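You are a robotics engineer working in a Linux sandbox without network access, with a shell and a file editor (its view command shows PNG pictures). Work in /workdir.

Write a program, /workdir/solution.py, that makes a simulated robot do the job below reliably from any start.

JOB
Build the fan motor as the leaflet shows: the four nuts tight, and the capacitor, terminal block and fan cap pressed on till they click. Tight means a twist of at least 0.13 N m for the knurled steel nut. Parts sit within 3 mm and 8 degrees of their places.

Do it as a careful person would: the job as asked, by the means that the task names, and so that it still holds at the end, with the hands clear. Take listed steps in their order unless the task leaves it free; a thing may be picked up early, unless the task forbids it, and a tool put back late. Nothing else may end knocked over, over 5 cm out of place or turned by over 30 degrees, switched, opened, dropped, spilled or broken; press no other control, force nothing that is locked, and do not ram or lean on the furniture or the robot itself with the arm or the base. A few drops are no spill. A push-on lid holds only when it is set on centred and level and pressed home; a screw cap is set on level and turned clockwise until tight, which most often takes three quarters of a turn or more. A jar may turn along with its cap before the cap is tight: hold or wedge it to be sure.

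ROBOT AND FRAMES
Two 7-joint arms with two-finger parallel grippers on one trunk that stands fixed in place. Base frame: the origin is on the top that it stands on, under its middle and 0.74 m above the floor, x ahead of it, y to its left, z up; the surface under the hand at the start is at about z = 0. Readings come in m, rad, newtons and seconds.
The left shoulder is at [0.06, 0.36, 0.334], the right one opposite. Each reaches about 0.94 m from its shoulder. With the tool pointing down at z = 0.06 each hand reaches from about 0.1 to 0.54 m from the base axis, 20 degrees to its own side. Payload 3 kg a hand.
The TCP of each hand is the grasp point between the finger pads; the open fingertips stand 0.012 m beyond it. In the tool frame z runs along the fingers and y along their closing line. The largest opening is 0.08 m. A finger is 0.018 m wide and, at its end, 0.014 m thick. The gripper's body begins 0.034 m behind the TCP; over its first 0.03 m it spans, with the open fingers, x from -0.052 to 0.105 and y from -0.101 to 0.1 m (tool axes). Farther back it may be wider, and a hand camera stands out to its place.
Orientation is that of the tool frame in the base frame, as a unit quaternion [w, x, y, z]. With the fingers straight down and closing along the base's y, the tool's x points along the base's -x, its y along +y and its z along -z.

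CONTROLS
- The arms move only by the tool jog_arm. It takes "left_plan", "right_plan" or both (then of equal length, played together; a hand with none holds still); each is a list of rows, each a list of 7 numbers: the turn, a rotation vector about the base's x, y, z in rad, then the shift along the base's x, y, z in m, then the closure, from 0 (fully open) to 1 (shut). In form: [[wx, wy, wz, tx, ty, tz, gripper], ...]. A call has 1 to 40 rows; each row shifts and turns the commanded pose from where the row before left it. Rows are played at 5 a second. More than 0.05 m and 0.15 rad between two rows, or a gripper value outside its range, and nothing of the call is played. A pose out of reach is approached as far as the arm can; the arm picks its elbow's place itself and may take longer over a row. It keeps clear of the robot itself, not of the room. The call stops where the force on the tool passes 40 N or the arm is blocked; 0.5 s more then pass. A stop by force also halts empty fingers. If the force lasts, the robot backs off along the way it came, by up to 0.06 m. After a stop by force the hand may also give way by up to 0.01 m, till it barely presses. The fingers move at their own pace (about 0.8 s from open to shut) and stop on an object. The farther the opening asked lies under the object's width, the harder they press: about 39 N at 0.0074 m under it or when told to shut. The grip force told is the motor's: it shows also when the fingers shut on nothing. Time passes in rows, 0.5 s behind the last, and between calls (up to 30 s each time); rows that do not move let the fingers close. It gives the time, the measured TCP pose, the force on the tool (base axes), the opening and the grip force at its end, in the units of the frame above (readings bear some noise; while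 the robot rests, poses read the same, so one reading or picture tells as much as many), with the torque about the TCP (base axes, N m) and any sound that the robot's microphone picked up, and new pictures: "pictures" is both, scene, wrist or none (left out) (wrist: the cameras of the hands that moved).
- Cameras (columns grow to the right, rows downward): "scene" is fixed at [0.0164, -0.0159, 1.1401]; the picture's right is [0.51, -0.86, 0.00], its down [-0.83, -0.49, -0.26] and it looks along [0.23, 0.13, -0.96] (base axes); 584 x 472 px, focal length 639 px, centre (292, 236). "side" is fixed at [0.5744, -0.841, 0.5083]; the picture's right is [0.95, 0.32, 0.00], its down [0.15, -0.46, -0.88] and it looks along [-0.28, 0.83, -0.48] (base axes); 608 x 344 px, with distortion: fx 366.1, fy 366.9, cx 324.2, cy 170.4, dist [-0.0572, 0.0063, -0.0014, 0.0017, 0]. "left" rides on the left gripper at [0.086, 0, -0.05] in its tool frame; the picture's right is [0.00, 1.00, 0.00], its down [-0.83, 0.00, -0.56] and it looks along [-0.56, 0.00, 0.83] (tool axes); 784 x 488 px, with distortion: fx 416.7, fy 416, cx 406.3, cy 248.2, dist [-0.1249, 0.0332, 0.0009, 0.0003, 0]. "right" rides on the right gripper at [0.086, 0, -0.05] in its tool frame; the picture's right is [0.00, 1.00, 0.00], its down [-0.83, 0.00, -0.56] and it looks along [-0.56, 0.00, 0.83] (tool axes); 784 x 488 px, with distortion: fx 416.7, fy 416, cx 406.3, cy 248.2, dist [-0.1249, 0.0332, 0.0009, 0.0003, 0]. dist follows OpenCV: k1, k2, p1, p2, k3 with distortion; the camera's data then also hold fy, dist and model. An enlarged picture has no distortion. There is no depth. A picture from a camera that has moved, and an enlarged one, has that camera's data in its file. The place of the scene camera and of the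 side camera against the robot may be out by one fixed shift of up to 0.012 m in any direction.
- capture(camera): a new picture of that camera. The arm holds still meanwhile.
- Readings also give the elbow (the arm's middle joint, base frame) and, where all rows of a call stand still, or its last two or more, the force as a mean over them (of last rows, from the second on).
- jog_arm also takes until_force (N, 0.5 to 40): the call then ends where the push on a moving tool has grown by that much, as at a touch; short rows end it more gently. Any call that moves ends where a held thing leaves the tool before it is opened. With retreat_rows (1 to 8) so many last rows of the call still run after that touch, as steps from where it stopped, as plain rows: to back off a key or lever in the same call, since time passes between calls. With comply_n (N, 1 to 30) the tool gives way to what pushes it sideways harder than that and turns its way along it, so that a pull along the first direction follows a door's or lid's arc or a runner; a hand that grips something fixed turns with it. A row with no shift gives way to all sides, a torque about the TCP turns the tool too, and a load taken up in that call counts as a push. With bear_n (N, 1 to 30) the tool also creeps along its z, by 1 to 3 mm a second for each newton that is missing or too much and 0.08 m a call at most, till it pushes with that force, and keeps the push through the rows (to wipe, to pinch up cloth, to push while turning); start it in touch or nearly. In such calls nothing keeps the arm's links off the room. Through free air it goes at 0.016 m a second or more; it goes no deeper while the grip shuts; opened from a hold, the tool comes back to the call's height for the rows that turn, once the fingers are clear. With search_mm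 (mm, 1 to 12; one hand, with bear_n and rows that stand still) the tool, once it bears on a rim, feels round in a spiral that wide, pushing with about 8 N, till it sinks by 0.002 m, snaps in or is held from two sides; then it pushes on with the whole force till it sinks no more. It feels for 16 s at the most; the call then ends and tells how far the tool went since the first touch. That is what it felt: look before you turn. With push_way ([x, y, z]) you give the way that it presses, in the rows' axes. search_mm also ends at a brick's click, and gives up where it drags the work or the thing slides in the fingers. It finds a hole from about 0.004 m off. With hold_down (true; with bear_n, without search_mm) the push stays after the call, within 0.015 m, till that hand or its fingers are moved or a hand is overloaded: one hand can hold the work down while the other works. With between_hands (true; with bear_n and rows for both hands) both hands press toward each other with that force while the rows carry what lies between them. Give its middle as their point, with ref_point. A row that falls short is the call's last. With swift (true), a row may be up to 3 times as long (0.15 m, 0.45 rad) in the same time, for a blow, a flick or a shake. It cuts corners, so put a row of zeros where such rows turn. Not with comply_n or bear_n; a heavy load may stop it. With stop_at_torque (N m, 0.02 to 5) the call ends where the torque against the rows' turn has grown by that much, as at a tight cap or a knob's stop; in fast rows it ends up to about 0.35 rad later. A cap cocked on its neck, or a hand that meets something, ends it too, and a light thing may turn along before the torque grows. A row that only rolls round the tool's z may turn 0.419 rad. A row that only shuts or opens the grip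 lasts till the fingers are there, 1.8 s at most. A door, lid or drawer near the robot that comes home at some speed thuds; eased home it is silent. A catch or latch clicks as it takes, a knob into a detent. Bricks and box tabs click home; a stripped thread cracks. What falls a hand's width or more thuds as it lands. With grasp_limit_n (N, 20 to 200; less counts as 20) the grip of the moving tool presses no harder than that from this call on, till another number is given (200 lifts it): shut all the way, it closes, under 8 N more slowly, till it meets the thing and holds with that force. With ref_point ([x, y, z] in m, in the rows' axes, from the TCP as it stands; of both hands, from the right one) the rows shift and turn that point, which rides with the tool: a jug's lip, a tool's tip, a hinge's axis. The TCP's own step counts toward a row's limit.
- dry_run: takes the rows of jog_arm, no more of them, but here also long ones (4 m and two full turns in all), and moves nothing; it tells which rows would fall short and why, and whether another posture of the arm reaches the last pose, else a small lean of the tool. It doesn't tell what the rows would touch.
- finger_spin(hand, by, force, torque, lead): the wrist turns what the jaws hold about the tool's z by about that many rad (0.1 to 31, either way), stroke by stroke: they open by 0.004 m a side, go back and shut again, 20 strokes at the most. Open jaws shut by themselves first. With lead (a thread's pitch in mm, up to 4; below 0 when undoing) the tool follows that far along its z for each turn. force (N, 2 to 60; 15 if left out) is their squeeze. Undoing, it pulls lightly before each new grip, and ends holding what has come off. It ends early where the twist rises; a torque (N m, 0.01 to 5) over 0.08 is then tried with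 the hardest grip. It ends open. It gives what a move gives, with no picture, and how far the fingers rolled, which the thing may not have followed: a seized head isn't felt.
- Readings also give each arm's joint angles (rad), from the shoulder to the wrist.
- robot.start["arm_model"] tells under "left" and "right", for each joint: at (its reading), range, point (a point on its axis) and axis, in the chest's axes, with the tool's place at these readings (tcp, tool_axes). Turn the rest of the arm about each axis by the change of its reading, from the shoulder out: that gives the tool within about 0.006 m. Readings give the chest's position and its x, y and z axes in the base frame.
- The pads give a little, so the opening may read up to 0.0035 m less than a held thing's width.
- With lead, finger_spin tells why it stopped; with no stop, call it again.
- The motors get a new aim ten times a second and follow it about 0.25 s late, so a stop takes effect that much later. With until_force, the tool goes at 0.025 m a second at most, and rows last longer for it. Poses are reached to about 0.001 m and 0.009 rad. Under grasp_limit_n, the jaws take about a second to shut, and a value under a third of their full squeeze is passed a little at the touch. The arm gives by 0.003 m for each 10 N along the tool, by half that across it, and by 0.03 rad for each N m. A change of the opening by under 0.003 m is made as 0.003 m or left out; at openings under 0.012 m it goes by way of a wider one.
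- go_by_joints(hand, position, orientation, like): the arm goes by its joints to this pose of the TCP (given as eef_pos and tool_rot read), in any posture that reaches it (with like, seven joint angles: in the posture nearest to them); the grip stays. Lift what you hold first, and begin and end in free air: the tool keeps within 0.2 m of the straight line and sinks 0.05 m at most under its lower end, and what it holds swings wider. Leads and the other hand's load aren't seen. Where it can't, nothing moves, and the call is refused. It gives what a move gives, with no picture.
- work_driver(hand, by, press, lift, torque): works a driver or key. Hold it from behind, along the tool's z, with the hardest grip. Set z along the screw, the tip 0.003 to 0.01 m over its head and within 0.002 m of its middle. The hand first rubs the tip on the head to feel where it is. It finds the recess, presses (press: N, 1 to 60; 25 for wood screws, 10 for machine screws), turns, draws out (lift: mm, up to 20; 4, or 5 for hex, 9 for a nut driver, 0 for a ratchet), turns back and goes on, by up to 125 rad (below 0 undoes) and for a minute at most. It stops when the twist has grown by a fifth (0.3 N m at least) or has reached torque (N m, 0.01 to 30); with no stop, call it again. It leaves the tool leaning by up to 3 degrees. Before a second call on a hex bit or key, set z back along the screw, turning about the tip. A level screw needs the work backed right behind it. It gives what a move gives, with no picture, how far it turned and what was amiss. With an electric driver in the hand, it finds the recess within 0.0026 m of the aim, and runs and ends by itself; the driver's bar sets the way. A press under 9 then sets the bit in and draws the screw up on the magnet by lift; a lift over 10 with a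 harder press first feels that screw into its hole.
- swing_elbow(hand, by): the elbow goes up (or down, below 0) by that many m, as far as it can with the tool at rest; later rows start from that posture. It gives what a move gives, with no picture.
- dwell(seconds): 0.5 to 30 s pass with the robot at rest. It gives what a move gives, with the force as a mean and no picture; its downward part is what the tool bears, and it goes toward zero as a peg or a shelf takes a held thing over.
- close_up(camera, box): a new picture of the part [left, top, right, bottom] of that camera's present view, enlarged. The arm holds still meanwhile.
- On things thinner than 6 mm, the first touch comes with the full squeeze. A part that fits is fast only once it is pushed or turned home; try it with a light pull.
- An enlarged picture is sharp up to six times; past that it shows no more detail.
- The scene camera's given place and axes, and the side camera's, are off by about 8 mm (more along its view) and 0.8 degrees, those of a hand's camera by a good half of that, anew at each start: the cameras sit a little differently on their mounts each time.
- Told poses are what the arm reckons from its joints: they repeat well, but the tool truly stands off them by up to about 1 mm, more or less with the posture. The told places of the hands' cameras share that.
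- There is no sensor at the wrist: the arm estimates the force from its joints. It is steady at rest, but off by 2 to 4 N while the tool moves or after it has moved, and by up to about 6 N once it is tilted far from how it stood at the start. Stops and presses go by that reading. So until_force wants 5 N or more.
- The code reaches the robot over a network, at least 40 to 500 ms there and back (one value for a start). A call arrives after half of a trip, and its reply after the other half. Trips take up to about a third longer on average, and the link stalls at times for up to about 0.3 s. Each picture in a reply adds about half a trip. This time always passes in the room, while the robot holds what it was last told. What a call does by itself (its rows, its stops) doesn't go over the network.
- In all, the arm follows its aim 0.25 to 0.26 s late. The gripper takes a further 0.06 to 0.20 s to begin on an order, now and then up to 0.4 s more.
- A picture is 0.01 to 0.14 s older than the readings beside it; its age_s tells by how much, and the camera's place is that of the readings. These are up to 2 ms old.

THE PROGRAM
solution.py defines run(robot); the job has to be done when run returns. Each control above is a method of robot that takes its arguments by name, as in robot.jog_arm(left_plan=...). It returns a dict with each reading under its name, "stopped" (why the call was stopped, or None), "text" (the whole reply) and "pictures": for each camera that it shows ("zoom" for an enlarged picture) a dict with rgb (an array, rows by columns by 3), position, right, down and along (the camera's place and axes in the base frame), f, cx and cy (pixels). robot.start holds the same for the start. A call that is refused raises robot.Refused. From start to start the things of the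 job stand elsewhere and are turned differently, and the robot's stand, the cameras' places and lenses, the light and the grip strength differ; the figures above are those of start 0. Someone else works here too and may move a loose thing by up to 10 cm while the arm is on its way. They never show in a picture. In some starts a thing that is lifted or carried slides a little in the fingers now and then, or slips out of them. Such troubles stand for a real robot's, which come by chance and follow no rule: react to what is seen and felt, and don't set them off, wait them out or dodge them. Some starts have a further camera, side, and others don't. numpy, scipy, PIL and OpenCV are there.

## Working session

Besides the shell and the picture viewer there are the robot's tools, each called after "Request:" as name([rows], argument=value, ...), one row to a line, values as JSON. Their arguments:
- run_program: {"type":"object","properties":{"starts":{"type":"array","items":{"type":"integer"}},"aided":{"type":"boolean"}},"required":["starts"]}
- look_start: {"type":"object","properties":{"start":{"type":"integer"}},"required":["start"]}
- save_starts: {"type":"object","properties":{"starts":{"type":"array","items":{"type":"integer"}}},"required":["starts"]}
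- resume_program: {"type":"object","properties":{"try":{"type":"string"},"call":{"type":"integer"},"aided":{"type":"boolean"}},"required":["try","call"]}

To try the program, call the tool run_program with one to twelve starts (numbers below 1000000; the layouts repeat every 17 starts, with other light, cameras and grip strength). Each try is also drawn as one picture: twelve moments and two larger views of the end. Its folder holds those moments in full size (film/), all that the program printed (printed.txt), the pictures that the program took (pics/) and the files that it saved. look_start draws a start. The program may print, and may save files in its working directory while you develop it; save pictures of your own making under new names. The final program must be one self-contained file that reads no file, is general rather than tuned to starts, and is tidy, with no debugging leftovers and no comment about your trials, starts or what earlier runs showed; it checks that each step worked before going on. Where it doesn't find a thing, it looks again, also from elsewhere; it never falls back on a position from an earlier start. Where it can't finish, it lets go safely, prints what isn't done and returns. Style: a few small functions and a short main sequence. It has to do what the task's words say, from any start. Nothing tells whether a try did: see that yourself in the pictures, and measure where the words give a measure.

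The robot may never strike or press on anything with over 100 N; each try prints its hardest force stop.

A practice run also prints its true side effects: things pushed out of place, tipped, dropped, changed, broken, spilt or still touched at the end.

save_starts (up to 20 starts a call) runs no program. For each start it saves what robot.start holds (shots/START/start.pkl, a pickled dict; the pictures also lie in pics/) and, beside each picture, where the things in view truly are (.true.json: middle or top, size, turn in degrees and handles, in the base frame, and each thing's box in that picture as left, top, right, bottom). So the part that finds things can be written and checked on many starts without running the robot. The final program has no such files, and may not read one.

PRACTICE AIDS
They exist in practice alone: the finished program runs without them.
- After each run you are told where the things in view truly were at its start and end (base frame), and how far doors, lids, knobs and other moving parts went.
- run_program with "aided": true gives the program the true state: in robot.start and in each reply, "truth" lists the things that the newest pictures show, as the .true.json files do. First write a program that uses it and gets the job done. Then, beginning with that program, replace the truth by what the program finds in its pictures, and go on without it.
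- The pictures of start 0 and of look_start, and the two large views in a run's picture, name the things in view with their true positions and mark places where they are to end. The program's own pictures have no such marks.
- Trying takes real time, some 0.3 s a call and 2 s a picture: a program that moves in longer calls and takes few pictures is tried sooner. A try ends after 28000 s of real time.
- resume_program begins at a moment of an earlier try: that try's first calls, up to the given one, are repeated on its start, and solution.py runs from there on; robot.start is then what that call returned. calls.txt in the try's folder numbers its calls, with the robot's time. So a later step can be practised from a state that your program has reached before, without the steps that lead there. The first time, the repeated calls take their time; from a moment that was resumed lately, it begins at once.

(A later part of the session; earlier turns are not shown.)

```bash
cd /workdir; grep -n -E "STEP|TROUBLE|PICK|SET |FIND|cand|REFUSED" runs/029_start34/log.txt | cut -c1-230 | sed -n '28,90p'
```

```text
115:[202 478s cpu111 w1263] PICK left sleeve [290.93 343.19  41.37] top [278.07 344.01 175.  ] tool [ 286.06  343.5    68.94 3118.46   -0.    273.62] slant [0. 0. 0.] [ 0.72 -0.37 -0.44  2.88  2.69 -0.48  0.69]
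119:[208 489s cpu111 w1279] TROUBLE the fingers missed the sleeve in take_part pick close_on
120:[220 518s cpu114 w1318] PICK right sleeve [292.28 342.07  37.45] top [294.86 341.7  140.  ] tool [  293.98   341.82    65.4   2589.   -1729.91   -86.62] slant [0. 0. 0.] [ 0.6   1.13  1.02  1.28 -0.89  1.22 -0.34]
122:[221 518s cpu114 w1320] TROUBLE the sleeve is gone from its place in build advance take_part pick
123:[224 523s cpu114 w1326] FIND sleeve [292.28 342.07  37.45]
124:[230 534s cpu115 w1341]   cand sleeve
125:[230 534s cpu116 w1343]   cand sleeve 0.51@[255. 335.  17.]
127:[234 547s cpu118 w1363] PICK left sleeve [253.1  335.34  15.93] top [340.07 355.47 210.  ] tool [ 269.76  339.2    26.77 2956.74  337.78 -802.05] slant [0. 0. 0.] [ 0.04 -0.3  -0.09  2.7   0.07  1.26 -2.99]
129:[235 547s cpu118 w1366] TROUBLE the sleeve needs another approach in advance take_part pick aim
130:[240 566s cpu126 w1398] PICK left sleeve [252.22 416.77  31.58] top [337.36 452.9  210.  ] tool [  254.3    417.86    62.39   455.33 -2306.12   201.56] slant [0. 0. 0.] [-0.3  -0.06 -0.05  2.48  0.04  1.51  0.03]
145:[259 605s cpu129 w1482] STEP 6 sleeve
146:[261 612s cpu130 w1493] PICK left sleeve [253.08 335.11  10.27] top [341.8  355.28 210.  ] tool [ 269.67  338.88   21.24 2962.51  332.37 -790.4 ] slant [0. 0. 0.] [ 0.   -0.3  -0.05  2.7   0.09  1.26 -3.  ]
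151:[266 621s cpu130 w1508] TROUBLE the fingers met something on the way to the sleeve in build advance take_part pick
152:[271 633s cpu131 w1522] PICK left sleeve [252.8  333.82   9.87] top [342.39 354.22 210.  ] tool [ 269.43  337.61   20.79 2960.6   332.85 -795.42] slant [0. 0. 0.] [ 0.51 -0.35 -0.56  2.7  -0.06  1.25 -2.86]
157:[276 641s cpu131 w1535] TROUBLE the fingers met something on the way to the sleeve in build advance take_part pick
158:[282 656s cpu132 w1553] PICK left sleeve [252.64 334.17   9.93] top [342.35 354.59 210.  ] tool [ 269.28  337.96   20.83 2960.28  332.61 -796.53] slant [0. 0. 0.] [-0.92 -0.45  0.89  2.68  0.38  1.34 -3.29]
163:[287 664s cpu132 w1566] TROUBLE the fingers met something on the way to the sleeve in build advance take_part pick
164:[294 679s cpu133 w1585] PICK left sleeve [252.54 333.78   9.7 ] top [342.54 354.19 210.  ] tool [ 269.19  337.56   20.59 2960.22  331.4  -797.74] slant [0. 0. 0.] [-2.11  0.61  2.05  2.68 -0.36  1.33 -2.57]
169:[299 688s cpu133 w1599] TROUBLE the fingers met something on the way to the sleeve in build advance take_part pick
170:[307 706s cpu134 w1621] PICK left sleeve [252.89 333.76  10.27] top [342.25 354.03 210.  ] tool [ 269.52  337.53   21.19 2961.    331.64 -795.33] slant [0. 0. 0.] [-0.35 -0.31  0.31  2.69  0.18  1.27 -3.09]
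175:[312 715s cpu134 w1635] TROUBLE the fingers met something on the way to the sleeve in build advance take_part pick
176:[318 729s cpu135 w1652] PICK left sleeve [252.62 333.94  10.02] top [342.2  354.33 210.  ] tool [ 269.25  337.73   20.93 2960.49  332.63 -795.92] slant [0. 0. 0.] [ 1.02 -0.6  -1.09  2.68 -0.35  1.32 -2.58]
181:[323 738s cpu135 w1666] TROUBLE the fingers met something on the way to the sleeve in build advance take_part pick
182:[330 753s cpu136 w1685] PICK left sleeve [252.59 334.17  10.03] top [342.37 354.57 210.  ] tool [ 269.24  337.96   20.92 2960.11  332.05 -797.5 ] slant [0. 0. 0.] [ 2.12  0.52 -2.14  2.67  0.45  1.37 -3.35]
187:[335 762s cpu136 w1698] TROUBLE the fingers met something on the way to the sleeve in build advance take_part pick
188:[342 777s cpu137 w1718] PICK left sleeve [252.81 334.16  10.31] top [342.17 354.43 210.  ] tool [ 269.44  337.93   21.22 2960.94  331.58 -795.53] slant [0. 0. 0.] [ 2.52  0.35 -2.55  2.69  0.26  1.29 -3.17]
193:[347 786s cpu137 w1730] TROUBLE the fingers met something on the way to the sleeve in build advance take_part pick
194:[360 814s cpu138 w1764] PICK left sleeve [252.87 334.28  10.17] top [342.35 354.64 210.  ] tool [ 269.5   338.06   21.08 2960.51  332.63 -795.85] slant [0. 0. 0.] [-2.46  0.39  2.41  2.69 -0.13  1.26 -2.8 ]
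199:[365 823s cpu139 w1776] TROUBLE the fingers met something on the way to the sleeve in build advance take_part pick
200:[376 850s cpu140 w1808] PICK right sleeve [252.89 333.75  10.26] top [288.59 341.85 115.  ] tool [ 269.51  337.52   21.18 2961.12  332.03 -794.65] slant [0. 0. 0.] [ 1.1   1.19  0.11  0.74  0.31  1.55 -2.27]
205:[381 858s cpu140 w1820] TROUBLE the fingers met something on the way to the sleeve in build advance take_part pick
206:[386 869s cpu141 w1833] PICK right sleeve [253.43 334.63  11.48] top [288.06 342.6  115.  ] tool [ 269.98  338.44   22.5  2962.86  336.45 -785.9 ] slant [0. 0. 0.] [ 0.87  1.28  0.7   0.73 -0.24  1.54 -2.11]
211:[391 877s cpu141 w1848] TROUBLE the fingers met something on the way to the sleeve in build advance take_part pick
212:[398 890s cpu142 w1863] PICK right sleeve [252.63 334.52  10.79] top [287.95 342.66 115.  ] tool [ 269.23  338.35   21.73 2960.27  336.66 -793.09] slant [0. 0. 0.] [ 1.25  1.22 -0.27  0.7   0.66  1.62 -2.35]
217:[403 898s cpu142 w1875] TROUBLE the fingers met something on the way to the sleeve in build advance take_part pick
218:[408 909s cpu143 w1886] PICK right sleeve [253.4  334.77  11.14] top [288.11 342.79 115.  ] tool [ 269.93  338.59   22.19 2963.21  337.81 -783.72] slant [0. 0. 0.] [ 1.01  1.2   0.33  0.75  0.11  1.52 -2.21]
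223:[413 917s cpu143 w1900] TROUBLE the fingers met something on the way to the sleeve in build advance take_part pick
224:[423 941s cpu144 w1927] PICK left sleeve [252.62 334.56  10.8 ] top [341.3 355.  210. ] tool [ 269.21  338.39   21.74 2960.43  336.73 -792.58] slant [0. 0. 0.] [ 0.52 -0.35 -0.57  2.7  -0.07  1.26 -2.85]
229:[428 950s cpu144 w1939] TROUBLE the fingers met something on the way to the sleeve in build advance take_part pick
230:[434 964s cpu145 w1954] PICK left sleeve [252.39 333.87  10.07] top [342.19 354.31 210.  ] tool [ 269.03  337.66   20.95 2959.81  332.55 -797.91] slant [0. 0. 0.] [-0.95 -0.47  0.93  2.67  0.4   1.35 -3.31]
235:[439 973s cpu145 w1966] TROUBLE the fingers met something on the way to the sleeve in build advance take_part pick
236:[445 987s cpu146 w1983] PICK left sleeve [252.64 333.77   9.79] top [392.02 348.82 210.  ] tool [ 269.28  337.55   20.81 2960.53  332.35 -796.04] slant [0. 0. 0.] [-1.91  0.45  1.89  2.53 -0.27  1.3  -2.65]
241:[450 995s cpu146 w1995] TROUBLE the fingers met something on the way to the sleeve in build advance take_part pick
242:[458 1014s cpu147 w2015] PICK left sleeve [252.48 333.83   9.7 ] top [288.69 342.04 115.  ] tool [ 269.15  337.61   20.67 2959.33  331.13 -800.48] slant [0. 0. 0.] [ 0.03 -0.17 -0.02  2.91  0.14  0.92 -3.02]
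247:[463 1022s cpu148 w2028] TROUBLE the fingers met something on the way to the sleeve in build advance take_part pick
248:[469 1034s cpu148 w2042] PICK left sleeve [252.79 334.17  10.1 ] top [392.02 349.41 210.  ] tool [ 269.42  337.97   21.12 2959.86  334.25 -796.31] slant [0. 0. 0.] [ 1.16 -0.38 -1.18  2.54 -0.2   1.28 -2.71]
253:[474 1042s cpu149 w2057] TROUBLE the fingers met something on the way to the sleeve in build advance take_part pick
254:[480 1056s cpu149 w2073] PICK left sleeve [252.45 333.92   9.7 ] top [392.25 349.06 210.  ] tool [ 269.11  337.7    20.69 2959.75  331.55 -798.95] slant [0. 0. 0.] [ 1.99  0.33 -2.02  2.52  0.35  1.33 -3.23]
259:[485 1065s cpu150 w2086] TROUBLE the fingers met something on the way to the sleeve in build advance take_part pick
260:[496 1096s cpu154 w2122] PICK right sleeve [252.55 334.02   9.98] top [288.48 342.18 115.  ] tool [ 269.2   337.8    20.99 2960.09  331.77 -797.79] slant [0. 0. 0.] [ 0.84  1.32  0.81  0.71 -0.35  1.57 -2.07]
265:[501 1104s cpu154 w2137] TROUBLE the fingers met something on the way to the sleeve in build advance take_part pick
266:[505 1112s cpu154 w2145] TROUBLE the fingers met something on the way to the sleeve in <module> run run build
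```

```bash
cd /workdir; ls runs/029_start34 | tail -40 | tr '\n' ' '; ls runs/029_start34/film
```

```text
o319_sleeve.jpg o321_sleeve.jpg o331_sleeve.jpg o333_sleeve.jpg o343_sleeve.jpg o345_sleeve.jpg o361_sleeve.jpg o363_sleeve.jpg o377_sleeve.jpg o379_sleeve.jpg o387_sleeve.jpg o389_sleeve.jpg o399_sleeve.jpg o401_sleeve.jpg o409_sleeve.jpg o411_sleeve.jpg o424_sleeve.jpg o426_sleeve.jpg o435_sleeve.jpg o437_sleeve.jpg o446_sleeve.jpg o448_sleeve.jpg o459_sleeve.jpg o461_sleeve.jpg o470_sleeve.jpg o472_sleeve.jpg o481_sleeve.jpg o483_sleeve.jpg o497_sleeve.jpg o499_sleeve.jpg pics printed.txt solution.py state057_0bearing.pkl state083_1stator.pkl state103_2rotor.pkl state127_3sleeve.pkl state150_4sleeve.pkl state175_5sleeve.pkl state259_6sleeve.pkl 00_0s.png
01_39s.png
02_69s.png
03_111s.png
04_197s.png
05_277s.png
06_356s.png
07_494s.png
08_676s.png
09_881s.png
10_977s.png
11_1126s.png
```

```bash
cd /workdir; sed -n '108,157p' runs/029_start34/log.txt | cut -c1-260; python3 -c "
import cv2,numpy as np,glob
fs=['runs/029_start34/o203_sleeve.jpg','runs/029_start34/o207_sleeve.jpg','runs/029_start34/o262_sleeve.jpg','runs/029_start34/o264_sleeve.jpg']
ims=[cv2.resize(cv2.imread(f),(640,400)) for f in fs]
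cv2.imwrite('tmp/v.jpg',np.vstack([np.hstack(ims[:2]),np.hstack(ims[2:])]))
"
```

```text
[182 441s cpu107 w1205]   gripped sleeve 11.0 want 11.97 N 26.9 [-0.3  1.7  3.2]
[184 445s cpu107 w1214]    > jog_arm  heard: thud
[184 445s cpu107 w1214]    > jog_arm  stopped in row 4 (right hand): the held thing left the tool; the commanded pose is now the measured one
[184 445s cpu107 w1214] TROUBLE a part slipped out of the fingers in move slide jog _cmd command
[187 450s cpu107 w1220] FIND sleeve [299.21 338.07 178.87]
[192 459s cpu108 w1235]   cand sleeve 0.46@[288. 343.  41.]
[194 461s cpu108 w1239]   see recognise sleeve fit 0 like 0.67 clear 1.0 [ 295.81  342.88   13.8   -11.08 -175.04   -1.03] ERR[3.9 0.2 7.4]t0 [1.1, 1.15]
[202 478s cpu111 w1263] PICK left sleeve [290.93 343.19  41.37] top [278.07 344.01 175.  ] tool [ 286.06  343.5    68.94 3118.46   -0.    273.62] slant [0. 0. 0.] [ 0.72 -0.37 -0.44  2.88  2.69 -0.48  0.69]
[203 478s cpu111 w1265]   see recognise sleeve fit 0 like 0.78 clear 1.0 [289.33 342.91  12.98   9.11  25.96  -0.15] ERR[ 3.1 -0.3  7. ]t0 [1.08, 1.33]
[205 481s cpu111 w1269]   see refine sleeve fit 0.39 like 0.77 clear 1.0 [289.76 342.79  11.48   6.51  37.91  -0.05] d [ 0.77 -0.05 -1.51] ERR[ 3.8 -0.4  5.5]t0
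[207 486s cpu111 w1277]   see refine sleeve fit 0.37 like 0.71 clear 1.0 [290.57 342.31   9.5    8.76  61.04  -0.01] d [ 1.45 -0.54 -2.01] ERR[ 5.3 -0.9  3.5]t0
[208 489s cpu111 w1279] TROUBLE the fingers missed the sleeve in take_part pick close_on
[220 518s cpu114 w1318] PICK right sleeve [292.28 342.07  37.45] top [294.86 341.7  140.  ] tool [  293.98   341.82    65.4   2589.   -1729.91   -86.62] slant [0. 0. 0.] [ 0.6   1.13  1.02  1.28 -0.89  1.22 -0.34]
[221 518s cpu114 w1320]   see recognise sleeve fit 0 like 0.06 clear 1.0 [290.57 342.31   9.5    8.76  61.04  -0.01] ERR[39.3  7.1 25.5]t90 [0.11, 0.38]
[221 518s cpu114 w1320] TROUBLE the sleeve is gone from its place in build advance take_part pick
[224 523s cpu114 w1326] FIND sleeve [292.28 342.07  37.45]
[230 534s cpu115 w1341]   cand sleeve
[230 534s cpu116 w1343]   cand sleeve 0.51@[255. 335.  17.]
[232 539s cpu117 w1351]   see recognise sleeve fit 0 like 0.73 clear 1.0 [ 225.82  329.02   16.21 -179.72 1573.13  177.97] ERR[0.1 0.3 3.9]t90 [1.3, 1.33, 1.34, 1.3]
[234 547s cpu118 w1363] PICK left sleeve [253.1  335.34  15.93] top [340.07 355.47 210.  ] tool [ 269.76  339.2    26.77 2956.74  337.78 -802.05] slant [0. 0. 0.] [ 0.04 -0.3  -0.09  2.7   0.07  1.26 -2.99]
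[235 547s cpu118 w1366]   see recognise sleeve fit 0 like 0.79 clear 1.0 [ 225.77  328.91   10.31 -175.6  1565.12  175.33] ERR[ 0.1  0.1 -1.7]t90 [1.61, 1.59, 1.6, 1.59]
[235 547s cpu118 w1366] TROUBLE the sleeve needs another approach in advance take_part pick aim
[240 566s cpu126 w1398] PICK left sleeve [252.22 416.77  31.58] top [337.36 452.9  210.  ] tool [  254.3    417.86    62.39   455.33 -2306.12   201.56] slant [0. 0. 0.] [-0.3  -0.06 -0.05  2.48  0.04  1.51  0.03]
[241 566s cpu126 w1400]   see recognise sleeve fit 0 like 0.81 clear 1.0 [252.29 416.65   3.16  -1.29  -4.31   0.02] ERR[ 0.2 -0.3 -2.8]t0 [1.66, 1.1]
[243 569s cpu126 w1405]   see refine sleeve fit 0.5 like 0.51 clear 1.0 [252.47 416.67   4.06  -5.59  -4.04   0.01] d [0.19 0.13 0.9 ] ERR[ 0.4 -0.2 -1.9]t0
[245 574s cpu127 w1412]   see refine sleeve fit 0.43 like 0.48 clear 1.0 [252.41 416.56   3.4   -8.36  -8.69   0.02] d [-0.19 -0.03 -0.66] ERR[ 0.2 -0.2 -2.6]t0
[246 576s cpu127 w1414]   gripped sleeve 11.0 want 11.97 N 27.1 [-0.2  1.2  1.7]
[248 580s cpu127 w1426] INSTALL left sleeve (-69, 34, 12)
[250 583s cpu127 w1434]   see check_load sleeve fit 0.8 like 0.6 clear 0.96 [ 439.33  160.22  150.55  -15.62  -16.56 -161.76] d [-0.52  0.48  0.87] ERR[-0.1  0.7 -2.5]t1
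[250 583s cpu127 w1434]   held sleeve gap 11.0 [  41.24    0.    -43.55  155.69 -787.17 -369.51] change [ 1.07  1.18 -0.16 12.98 -7.6  13.3 ]
[251 583s cpu128 w1438]   see check_base base fit 0.79 like 0.69 clear 0.71 [  357.53    75.91    -0.77     1.15    -3.22 -1463.16] d [-0.07 -0.06 -0.77] ERR[ 0.4 -0.  -0.8]t0
[253 587s cpu128 w1446]   see check_load sleeve fit 0.66 like 0.47 clear 0.96 [ 383.83  148.79   89.78    6.47   -1.2  -152.46] d [-0.1   0.18  0.17] ERR[-0.2  0.6 -2.2]t1
[253 587s cpu128 w1446]   held sleeve gap 10.9 [  40.49    0.07  -43.07  139.83 -798.27 -376.51] change [ 0.    0.46  0.   -0.    0.    0.  ]
[254 587s cpu129 w1450]   see check_base base fit 0.78 like 0.69 clear 0.63 [  357.3     76.06    -1.11     0.8     -4.92 -1464.43] d [-0.39  0.25 -1.11] ERR[ 0.1  0.2 -1.1]t0
[255 598s cpu129 w1471]   lowered [-0.99  0.63 -0.24] [0.7 1.4 2.8] [0.34 0.43 0.05 2.28 0.44 1.18 0.3 ] ''
[256 600s cpu129 w1475]   let go 14.9 [0.6 1.7 1. ] ''
[258 602s cpu129 w1479]   proud sleeve 0.0 fit 0.44 like 0.6 clear 0.82 [  0.03  -0.39  -0.25 -17.72  -0.03  -0.01] ERR[-0.4  0.4 -1.2]t0
[259 605s cpu129 w1482] STEP 6 sleeve
[261 612s cpu130 w1493] PICK left sleeve [253.08 335.11  10.27] top [341.8  355.28 210.  ] tool [ 269.67  338.88   21.24 2962.51  332.37 -790.4 ] slant [0. 0. 0.] [ 0.   -0.3  -0.05  2.7   0.09  1.26 -3.  ]
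[262 612s cpu130 w1495]   see recognise sleeve fit 0 like 0.77 clear 1.0 [ 224.97  328.83    9.6  -176.15 1571.07  174.86] ERR[-0.7  0.  -2.6]t90 [1.57, 1.57, 1.57, 1.59]
[264 616s cpu130 w1501]   see refine sleeve fit 0.66 like 0.69 clear 1.0 [ 225.5   327.6    10.01 -176.34 1568.56  175.49] d [ 0.53 -1.21  0.48] ERR[-0.2 -1.2 -2.1]t90
[265 620s cpu130 w1506]    > jog_arm {'until_force': 8} stopped in row 14 (left hand): 
[265 620s cpu130 w1506]      at [270.1 338.   34.6] [0.8 2.  1.2] [0.16, 0.03, -0.01] gap 27.5
[266 621s cpu130 w1508] TROUBLE the fingers met something on the way to the sleeve in build advance take_part pick
[271 633s cpu131 w1522] PICK left sleeve [252.8  333.82   9.87] top [342.39 354.22 210.  ] tool [ 269.43  337.61   20.79 2960.6   332.85 -795.42] slant [0. 0. 0.] [ 0.51 -0.35 -0.56  2.7  -0.06  1.25 -2.86]
[272 633s cpu131 w1524]   see recognise sleeve fit 0 like 0.79 clear 1.0 [ 224.53  328.84    9.36 -176.58 1572.37  175.07] ERR[-1.2  0.1 -2.9]t90 [1.64, 1.62, 1.64, 1.63]
[274 636s cpu131 w1529]   see refine sleeve fit 0.71 like 0.73 clear 1.0 [ 225.34  327.96   10.09 -176.31 1569.31  175.34] d [ 0.82 -0.88  0.81] ERR[-0.4 -0.8 -2.1]t90
[275 640s cpu131 w1534]    > jog_arm {'until_force': 8} stopped in row 13 (left hand): 
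[275 640s cpu131 w1534]      at [268.8 337.8  35.1] [1.3 0.6 1.8] [0.05, 0.23, 0.0] gap 30.4
[276 641s cpu131 w1535] TROUBLE the fingers met something on the way to the sleeve in build advance take_part pick
```

View /workdir/tmp/v.jpg

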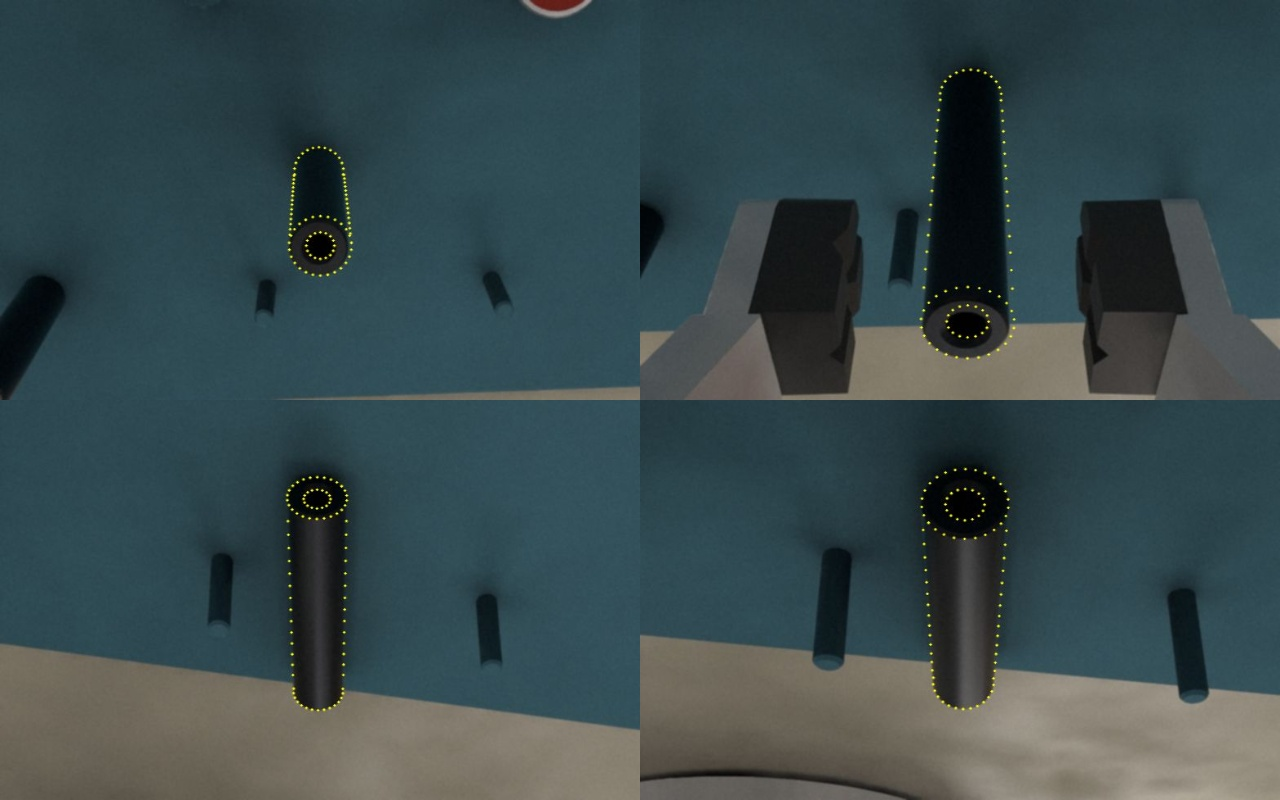

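```bash
cd /workdir; f=runs/029_start35/log.txt; n=$(grep -n "slipped" $f | head -1 | cut -d: -f1); sed -n "$((n-3)),$((n+45))p" $f | cut -c1-250; echo ......; grep -E "TROUBLE|MEND" $f | cut -c1-150 | head -12
```

```text
[89 184s cpu64 w590]   gripped stator 57.7 want 57.72 N 31.5 [ 0.5 -1.   1.1]
[90 186s cpu64 w594]    > jog_arm  stopped in row 7 (left hand): the held thing left the tool; the commanded pose is now the measured one
[90 186s cpu64 w594] TROUBLE stopped in row 7 (left hand): the held thing left the tool; the commanded pose is now the measured one in advance take_part pick move
[91 187s cpu64 w596] TROUBLE a part slipped out of the fingers in withdraw slide jog _cmd command
[94 191s cpu64 w602] FIND stator [429.64 371.88  97.09]
[96 193s cpu65 w609]   cand stator 0.52@[430. 372.  30.]
[98 195s cpu65 w617]   see recognise stator fit 0 like 0.6 clear 1.0 [429.76 372.75   5.91   3.37  13.05 200.  ] ERR[ 0.1 -0.3 -0.1]t0 [np.float64(1.44), np.float64(1.03)]
[100 204s cpu67 w634] PICK left stator [430.06 372.7   28.91] top [431.56 372.47 210.  ] tool [  430.26   372.67    43.91 -3139.47     0.      20.87] slant [0. 0. 0.] [-0.01 -0.33 -0.02  2.77 -0.02  0.72 -3.16]
[101 204s cpu67 w639]   see recognise stator fit 0 like 0.75 clear 1.0 [430.79 372.57   5.44  -2.02 -20.9  199.97] ERR[ 0.3 -0.4 -0.6]t0 [np.float64(1.63), np.float64(1.14)]
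[103 206s cpu67 w645]   see refine stator fit 0.68 like 0.69 clear 1.0 [430.28 372.51   5.24  10.34 -13.88 200.11] d [-0.32 -0.33 -0.2 ] ERR[-0.  -0.8 -0.8]t0
[105 210s cpu68 w654]   see refine stator fit 0.71 like 0.66 clear 0.97 [430.18 371.84   5.67  -0.24  -6.95 200.12] d [ 0.04 -0.41  0.43] ERR[ 0.  -1.2 -0.3]t0
[106 213s cpu68 w660]   gripped stator 57.7 want 57.8 N 32.2 [ 0.  -0.8  1.6]
[108 217s cpu68 w671] INSTALL left stator (-35, 0, 18)
[110 220s cpu69 w683]   see check_load stator fit 0.82 like 0.68 clear 0.97 [285.91  83.91 172.77  -4.54  -8.76 403.45] d [ 0.69 -0.18  1.25] ERR[-0.3 -0.  -0.2]t0
[110 220s cpu69 w683]   held stator gap 57.7 [    0.72     0.     -38.28    -6.       0.6  -2940.84] change [ 0.48  0.25 -1.26 -4.6  10.42  0.02]
[111 220s cpu69 w688]   see check_base base fit 0.94 like 0.81 clear 0.98 [  289.98    49.54     0.01     1.3      0.28 -1431.55] d [0.39 0.31 0.01] ERR[-0.  -0.5  0. ]t0
[113 223s cpu69 w697]   see check_load stator fit 0.82 like 0.66 clear 0.97 [285.45  84.76  45.91  -0.91  -1.49 404.94] d [ 0.02 -0.03 -0.  ] ERR[-0.6 -0.2 -0.1]t1
[113 223s cpu69 w697]   held stator gap 57.7 [   -0.16     0.43   -37.02   -20.63     8.92 -2940.78] change [ 0.    0.09 -0.    0.   -0.    0.  ]
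[114 223s cpu70 w701]   see check_base base fit 0.83 like 0.68 clear 0.76 [  289.98    49.48    -0.12     1.26     0.5  -1431.35] d [-0.02 -0.11 -0.12] ERR[-0.  -0.6 -0.1]t0
[115 227s cpu70 w708]   lowered [-0.19 -0.88  0.06] [ 0.2 -0.7 -0.8] [ 0.83  0.17  0.05  2.83 -0.02  0.15 -2.04] ''
[116 229s cpu70 w711]   let go 61.6 [ 0.2 -0.5  1.8] ''
[118 230s cpu70 w716]   proud stator 0.17 fit 0.82 like 0.54 clear 0.96 [  0.57  -0.16  -0.07  -1.97 -16.04  -0.  ] ERR[-0.9  0.1 -0.1]t0
[119 232s cpu70 w718] STEP 2 rotor
[120 237s cpu73 w729] PICK left rotor [408.45 -22.11  50.51] top [408.9  -21.84 210.  ] tool [ 408.6   -22.02   74.01 3004.6   911.43  -11.25] slant [0. 0. 0.] [ 0.74  0.08  0.09  2.31  0.    0.75 -1.73]
[121 237s cpu73 w731]   see recognise rotor fit 0 like 0.64 clear 1.0 [409.1  -21.78  -1.62   5.93  -5.84   0.01] ERR[-1.2 -0.1 -2.1]t0 [1.56, 1.19]
[123 239s cpu73 w736]   see refine rotor fit 0.93 like 0.62 clear 1.0 [409.24 -21.88  -0.57   5.6   -4.91   0.01] d [ 0.19 -0.08  1.05] ERR[-1.  -0.2 -1.1]t0
[125 244s cpu74 w746]   see refine rotor fit 0.9 like 0.52 clear 0.92 [409.2  -22.09   0.29   0.28   1.17   0.02] d [0.28 0.06 0.87] ERR[-0.7 -0.1 -0.2]t0
[126 245s cpu74 w748]   gripped rotor 7.3 want 7.77 N 31.8 [ 1.  -1.3  3.8]
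[128 249s cpu74 w757] INSTALL left rotor (-35, 0, 15)
[130 252s cpu75 w766]   see check_load rotor fit 0.93 like 0.56 clear 0.91 [ 285.05   85.4   135.76   11.48    7.56 -644.79] d [-0.12 -0.17  0.01] ERR[ 0.2 -0.3  0.3]t1
[130 252s cpu75 w766]   held rotor gap 7.3 [   0.02   -0.    -74.      1.38    0.42 2555.52] change [ 0.   -0.18 -0.    0.   -0.    0.  ]
[131 252s cpu76 w770]   see check_base base fit 0.91 like 0.68 clear 0.78 [  290.33    49.63    -0.17     0.95    -0.43 -1432.54] d [ 0.32  0.13 -0.17] ERR[ 0.3 -0.4 -0.2]t0
[133 254s cpu76 w776]   see check_load rotor fit 0.93 like 0.48 clear 0.91 [ 285.97   83.4    71.29    4.44   -1.36 -645.25] d [-0.14 -0.35  0.01] ERR[-0.2 -0.8 -0.2]t0
[133 254s cpu76 w776]   held rotor gap 7.3 [   0.02   -0.18  -74.      1.38    0.42 2555.52] change [ 0.    0.02 -0.    0.   -0.    0.  ]
[134 254s cpu77 w779]   see check_base base fit 0.84 like 0.68 clear 0.75 [  290.3     49.53    -0.06     1.2     -0.76 -1432.79] d [-0.09 -0.11 -0.06] ERR[ 0.2 -0.5 -0.1]t0
[135 262s cpu77 w795]    > jog_arm {'until_force': 7} stopped in row 29 (left hand): 
[135 262s cpu77 w795]      at [285.4  83.6  89. ] [-1.  -0.7  1.8] [0.17, 0.02, -0.04] gap 7.3
[135 262s cpu77 w795]   lowered [-0.06 -0.4   0.05] [-1.  -0.7  1.8] [ 0.96  0.03 -0.07  2.86  0.01  0.25 -2.33] ''
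[136 263s cpu77 w798]   let go 11.5 [-0.6 -0.6  1.5] ''
[138 265s cpu77 w804]   proud rotor -0.38 fit 0.9 like 0.65 clear 0.76 [ 0.01  0.14 -0.46  4.23 -3.18  0.  ] ERR[ 0.4  0.2 -0.5]t0
[139 267s cpu77 w806] STEP 3 sleeve
[144 282s cpu81 w840] PICK right sleeve [196.9  211.59  34.37] top [196.96 211.47 210.  ] tool [  196.92   211.56    62.37 -2611.62  1745.03     1.54] slant [0. 0. 0.] [ 1.31  0.26  0.03  2.05 -0.01  0.82 -0.62]
[145 282s cpu82 w843]   see recognise sleeve fit 0 like 0.84 clear 1.0 [195.91 211.44   4.42   2.37  -2.66 200.01] ERR[-1.2  0.4 -1.6]t0 [1.65, 1.19]
[147 284s cpu82 w848]   see refine sleeve fit 0.84 like 0.83 clear 1.0 [195.61 211.54   2.99  -5.63  -2.63 200.  ] d [-0.32  0.32 -1.43] ERR[-1.5  0.7 -3. ]t0
[149 288s cpu82 w854]   see refine sleeve fit 0.72 like 0.8 clear 1.0 [195.87 210.87   4.41  -9.15 -10.69 200.  ] d [ 0.02 -0.59  1.41] ERR[-1.5  0.1 -1.6]t0
[150 289s cpu82 w858]   gripped sleeve 10.9 want 11.77 N 32.4 [-0.9  1.6  0.8]
[152 293s cpu82 w868] INSTALL right sleeve (-69, -34, 12)
[154 295s cpu83 w876]   see check_load sleeve fit 0.78 like 0.73 clear 0.97 [247.23 112.97 156.26  -2.03 -14.64 396.91] d [-0.3  -0.15  0.03] ERR[-1.2 -0.1 -1.7]t1
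[154 295s cpu83 w876]   held sleeve gap 10.9 [   -0.47     0.     -54.66     4.53    -3.72 -1766.41] change [ 0.    0.01  0.   -0.    0.    0.  ]
......
[90 186s cpu64 w594] TROUBLE stopped in row 7 (left hand): the held thing left the tool; the commanded pose is now the measured one in advance take_pa
[91 187s cpu64 w596] TROUBLE a part slipped out of the fingers in withdraw slide jog _cmd command
[275 523s cpu139 w1490] TROUBLE stopped in row 3 (right hand): the held thing left the tool; the commanded pose is now the measured one in build advan
[279 530s cpu139 w1498] MEND bearing
[436 1016s cpu206 w2736] TROUBLE a part slipped out of the fingers in set_down reach travel _cmd command
[458 1053s cpu212 w2801] TROUBLE the nut is not where it was in advance take_part pick refine
[468 1072s cpu215 w2832] TROUBLE the nut is not where it was in advance take_part pick refine
[480 1095s cpu218 w2874] TROUBLE the nut is not where it was in advance take_part pick refine
[486 1109s cpu222 w2898] TROUBLE the nut is gone from its place in build advance take_part pick
[506 1141s cpu228 w2956] TROUBLE the nut is not where it was in advance take_part pick refine
[516 1159s cpu232 w2988] TROUBLE the nut is not where it was in advance take_part pick refine
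[528 1181s cpu236 w3025] TROUBLE the nut is not where it was in advance take_part pick refine
```

```bash
cd /workdir; f=runs/029_start49/log.txt; grep -E "cand nut|recognise nut|TROUBLE" $f | cut -c1-220 | head -24
```

```text
[62 115s cpu33 w357]   cand nut 0.82@[186. 137.   7.] 0.82@[ 265. -262.   16.] 0.77@[ 357. -207.   12.] 0.40@[225. -80.   8.] 0.38@[195. 130.  19.]
[64 120s cpu34 w367]   see recognise nut fit 0 like 0.25 clear 1.0 [225.25 -80.46   1.     4.08 -24.29   0.04] ERR[ 4.1  2.5 -1.5]t90 [0.64, 0.63, 0.65, 0.73]
[69 129s cpu34 w386]   see recognise nut fit 0 like 0.59 clear 1.0 [186.03 132.71   9.79   0.38  -3.61  99.99] ERR[-1.  -3.3  9.3]t0 [1.26, 1.27, 0.72, 0.89]
[297 538s cpu127 w1457]   see recognise nut fit 0 like 0.66 clear 1.0 [ 356.18 -207.18    5.05  -12.81   13.19  -99.89] ERR[-0.7 -0.1 -1.4]t0 [1.41, 1.35, 0.96, 1.06]
[330 695s cpu138 w1858]   see recognise nut fit 0 like 0.73 clear 1.0 [ 264.32 -259.78    5.51    5.39    0.29  200.02] ERR[-0.7  0.2 -1. ]t0 [1.65, 1.33, 0.99, 1.04]
[365 821s cpu147 w2169]   see recognise nut fit 0 like 0.6 clear 1.0 [187.13 134.25   7.99  15.08 -39.69 -99.88] ERR[-0.1 -1.8  7.5]t0 [1.32, 1.28, 0.73, 0.81]
[399 965s cpu156 w2590]   see recognise nut fit 0 like 0.01 clear 1.0 [185.96 136.98   0.3   26.72  13.88   0.01] ERR[-135.   -23.2  -72.2]t0 [0.05, 0.06, 0.05, 0.06]
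[399 965s cpu156 w2590] TROUBLE the nut is gone from its place in build advance take_part pick
[404 970s cpu156 w2598]   cand nut
[404 970s cpu157 w2598]   cand nut
[406 973s cpu157 w2604]   cand nut
[406 973s cpu159 w2605]   cand nut
[409 978s cpu159 w2612]   cand nut 0.35@[325. 328.  18.]
[414 987s cpu160 w2624]   see recognise nut fit 0 like 0.51 clear 1.0 [ 326.06  333.43   24.94 3121.54   -1.21  267.  ] ERR[  6.2 173.4 -60.5]t0 [0.53, 0.62, 0.73, 0.89]
[416 993s cpu161 w2633]   see recognise nut fit 0 like 0.08 clear 1.0 [ 326.06  333.43   24.94 3121.54   -1.21  267.  ] ERR[  6.2 173.4 -60.5]t0 [0.53, 0.56, 0.44, 0.48]
[416 993s cpu161 w2633] TROUBLE the nut is gone from its place in build advance take_part pick
[422 1002s cpu161 w2645]   cand nut
[422 1002s cpu163 w2646]   cand nut
[424 1004s cpu163 w2652]   cand nut 0.37@[334. 412.  19.]
[426 1007s cpu163 w2656]   see recognise nut fit 0 like 0.5 clear 1.0 [  333.83   412.53    26.36 -3090.62    -5.18  -294.01] ERR[ 14.1 252.8 -59. ]t0 [0.5, 0.65, 0.73, 0.91]
[429 1014s cpu165 w2667]   see recognise nut fit 0 like 0.08 clear 1.0 [  333.83   412.53    26.36 -3090.62    -5.18  -294.01] ERR[ 14.1 252.8 -59. ]t0 [0.53, 0.54, 0.44, 0.5]
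[429 1014s cpu165 w2667] TROUBLE the nut is gone from its place in build advance take_part pick
[435 1023s cpu165 w2678]   cand nut
[435 1023s cpu166 w2679]   cand nut
```

```bash
cd /workdir; f=runs/029_start35/log.txt; awk -F'[][ ]' '$2>=425 && $2<=490' $f | cut -c1-230; python3 -c "
import cv2,numpy as np,glob
fs=['runs/029_start49/o064_nut.jpg','runs/029_start49/o069_nut.jpg','runs/029_start49/o414_nut.jpg']+sorted(glob.glob('runs/029_start35/o4[2-5]*_nut.jpg'))[:6]
print(fs)
ims=[cv2.resize(cv2.imread(f),(480,300)) for f in fs]
cv2.imwrite('tmp/v.jpg',np.vstack([np.hstack(ims[i:i+3]) for i in (0,3,6)]))
"
```

```text
[425 998s cpu205 w2699] PICK left nut [  57.39 -212.46    6.76] top [  75.53 -175.16  210.  ] tool [  55.89 -216.69   20.07 2438.88 1635.   -432.45] slant [0. 0. 0.] [ 0.07  0.42  1.39  2.43 -0.58  0.4  -0.06]
[426 998s cpu205 w2700]   see recognise nut fit 0 like 0.76 clear 1.0 [  57.12 -211.25   -0.1     6.35   -1.59 -100.06] ERR[-0.9  0.7 -0.6]t0 [1.67, 1.26, 1.03, 1.04]
[428 1000s cpu205 w2705]   see refine nut fit 0.8 like 0.66 clear 1.0 [  57.22 -211.15    0.13    9.02    4.36 -100.02] d [0.14 0.08 0.24] ERR[-0.8  0.8 -0.4]t0
[430 1004s cpu205 w2711]   see refine nut fit 0.58 like 0.56 clear 1.0 [  57.47 -211.      0.44    4.14   -4.16 -100.01] d [0.19 0.18 0.31] ERR[-0.6  1.  -0.1]t0
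[431 1006s cpu205 w2712]   gripped nut 16.8 want 17.93 N 32.0 [-0.1  1.   2.9]
[433 1009s cpu205 w2720] SET left
[436 1016s cpu206 w2736]    > go_by_joints  stopped (left hand): the held thing left the tool; the commanded pose is now the measured one
[436 1016s cpu206 w2736] TROUBLE a part slipped out of the fingers in set_down reach travel _cmd command
[439 1020s cpu206 w2740] FIND nut [217.86 -78.75 196.28]
[442 1025s cpu206 w2751]   cand nut 0.41@[200. -83.   9.]
[444 1028s cpu206 w2756]   see recognise nut fit 0 like -0.01 clear 1.0 [199.97 -83.38   2.26  -4.32  18.74   0.  ] ERR[-6.9 -2.4 -0.2]t49 [0.52, 0.59, 0.52, 0.67]
[444 1028s cpu207 w2756]   cand nut
[447 1032s cpu207 w2763]   cand nut
[447 1032s cpu208 w2764]   cand nut 0.41@[431. -92.   9.] 0.39@[423. -92.  23.]
[452 1042s cpu208 w2780]   see recognise nut fit 0 like 0.37 clear 1.0 [  422.19   -77.91     9.58  1414.94  1413.32 -1060.8 ] ERR[  98.2 -141.1  -71.2]t0 [0.32, 0.77, 0.26, 0.78]
[453 1047s cpu211 w2789] PICK right nut [422.19 -84.15   7.77] top [422.19 -84.15 210.  ] tool [  422.19   -84.15    17.       0.5  -3141.59    -0.  ] slant [0. 0. 0.] [ 0.54 -0.08  0.11  2.52  0.02  0.71  0.64]
[454 1047s cpu211 w2791]   see recognise nut fit 0 like 0.35 clear 1.0 [  413.25   -76.96     1.54  1039.12  1426.37 -1442.39] ERR[  89.2 -140.5  -77.4]t0 [0.36, 0.75, 0.29, 0.61]
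[456 1049s cpu211 w2795]   see refine nut fit 0.41 like 0.37 clear 1.0 [  409.58   -76.87    -1.36  1033.7   1421.22 -1445.13] d [-3.66  0.09 -2.86] ERR[  85.6 -140.4  -80.3]t0
[458 1053s cpu212 w2801]   see refine nut fit 0.14 like 0.27 clear 1.0 [  410.09   -76.87    -1.22  1032.59  1420.33 -1445.52] d [ 0.52 -0.    0.15] ERR[  86.1 -140.4  -80.1]t0
[458 1053s cpu212 w2801] TROUBLE the nut is not where it was in advance take_part pick refine
[463 1066s cpu215 w2820] PICK right nut [409.58 -83.37  -1.25] top [409.58 -83.37 210.  ] tool [ 409.58  -83.37   17.     -0.8  3141.59    0.  ] slant [0. 0. 0.] [ 0.02 -0.14  0.66  2.55  0.13  0.71  0.57]
[464 1066s cpu215 w2822]   see recognise nut fit 0 like 0.36 clear 1.0 [  409.59   -77.16    -1.32  1038.06  1425.68 -1442.61] ERR[  85.6 -140.7  -80.2]t0 [0.76, 0.77, 0.68, 0.65]
[466 1068s cpu215 w2826]   see refine nut fit 0.42 like 0.37 clear 1.0 [  409.56   -77.04    -1.7   1032.54  1419.93 -1445.89] d [-0.02  0.12 -0.33] ERR[  85.6 -140.5  -80.6]t0
[468 1072s cpu215 w2832]   see refine nut fit 0.03 like 0.25 clear 1.0 [  409.11   -77.05    -2.38  1032.81  1420.37 -1445.58] d [-0.45 -0.01 -0.68] ERR[  85.1 -140.6  -81.3]t0
[468 1072s cpu215 w2832] TROUBLE the nut is not where it was in advance take_part pick refine
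[475 1089s cpu218 w2861] PICK left nut [409.56 -83.54  -1.58] top [409.56 -83.54 210.  ] tool [ 409.56  -83.54   17.     -1.11 3141.59    0.  ] slant [0. 0. 0.] [ 0.84  0.2   0.06  2.15 -0.02  0.79  0.91]
[476 1089s cpu218 w2863]   see recognise nut fit 0 like 0.36 clear 1.0 [  409.66   -77.78    -1.82  1023.72  1399.71 -1461.81] ERR[  85.6 -141.3  -80.6]t0 [0.76, 0.63, 0.7, 0.61]
[478 1091s cpu218 w2867]   see refine nut fit 0.42 like 0.37 clear 1.0 [  409.67   -77.96    -2.47   999.11  1365.63 -1484.06] d [ 0.01 -0.16 -0.4 ] ERR[  85.6 -141.4  -81. ]t0
[480 1095s cpu218 w2874]   see refine nut fit 0.09 like 0.24 clear 1.0 [  409.58   -77.98    -2.72   999.55  1365.65 -1484.21] d [-0.09 -0.02 -0.25] ERR[  85.5 -141.5  -81.2]t0
[480 1095s cpu218 w2874] TROUBLE the nut is not where it was in advance take_part pick refine
[485 1109s cpu222 w2896] PICK left nut [409.64 -84.44  -1.96] top [409.64 -84.44 210.  ] tool [ 409.64  -84.44   17.      7.71 3141.58    0.  ] slant [0. 0. 0.] [ 1.54  0.26 -0.65  2.13  0.21  0.81  0.75]
[486 1109s cpu222 w2898]   see recognise nut fit 0 like 0.35 clear 1.0 [  409.67   -77.96    -2.47   999.11  1365.63 -1484.06] ERR[  85.6 -141.4  -81. ]t0 [0.74, 0.75, 0.68, 0.64]
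[486 1109s cpu222 w2898] TROUBLE the nut is gone from its place in build advance take_part pick
[489 1112s cpu222 w2901] FIND nut [409.64 -84.44  -1.96]
['runs/029_start49/o064_nut.jpg', 'runs/029_start49/o069_nut.jpg', 'runs/029_start49/o414_nut.jpg', 'runs/029_start35/o422_built_nut.jpg', 'runs/029_start35/o426_nut.jpg', 'runs/029_start35/o428_nut.jpg', 'runs/029_start35/o430_nut.jpg', 'runs/029_start35/o444_nut.jpg', 'runs/029_start35/o452_nut.jpg']
```

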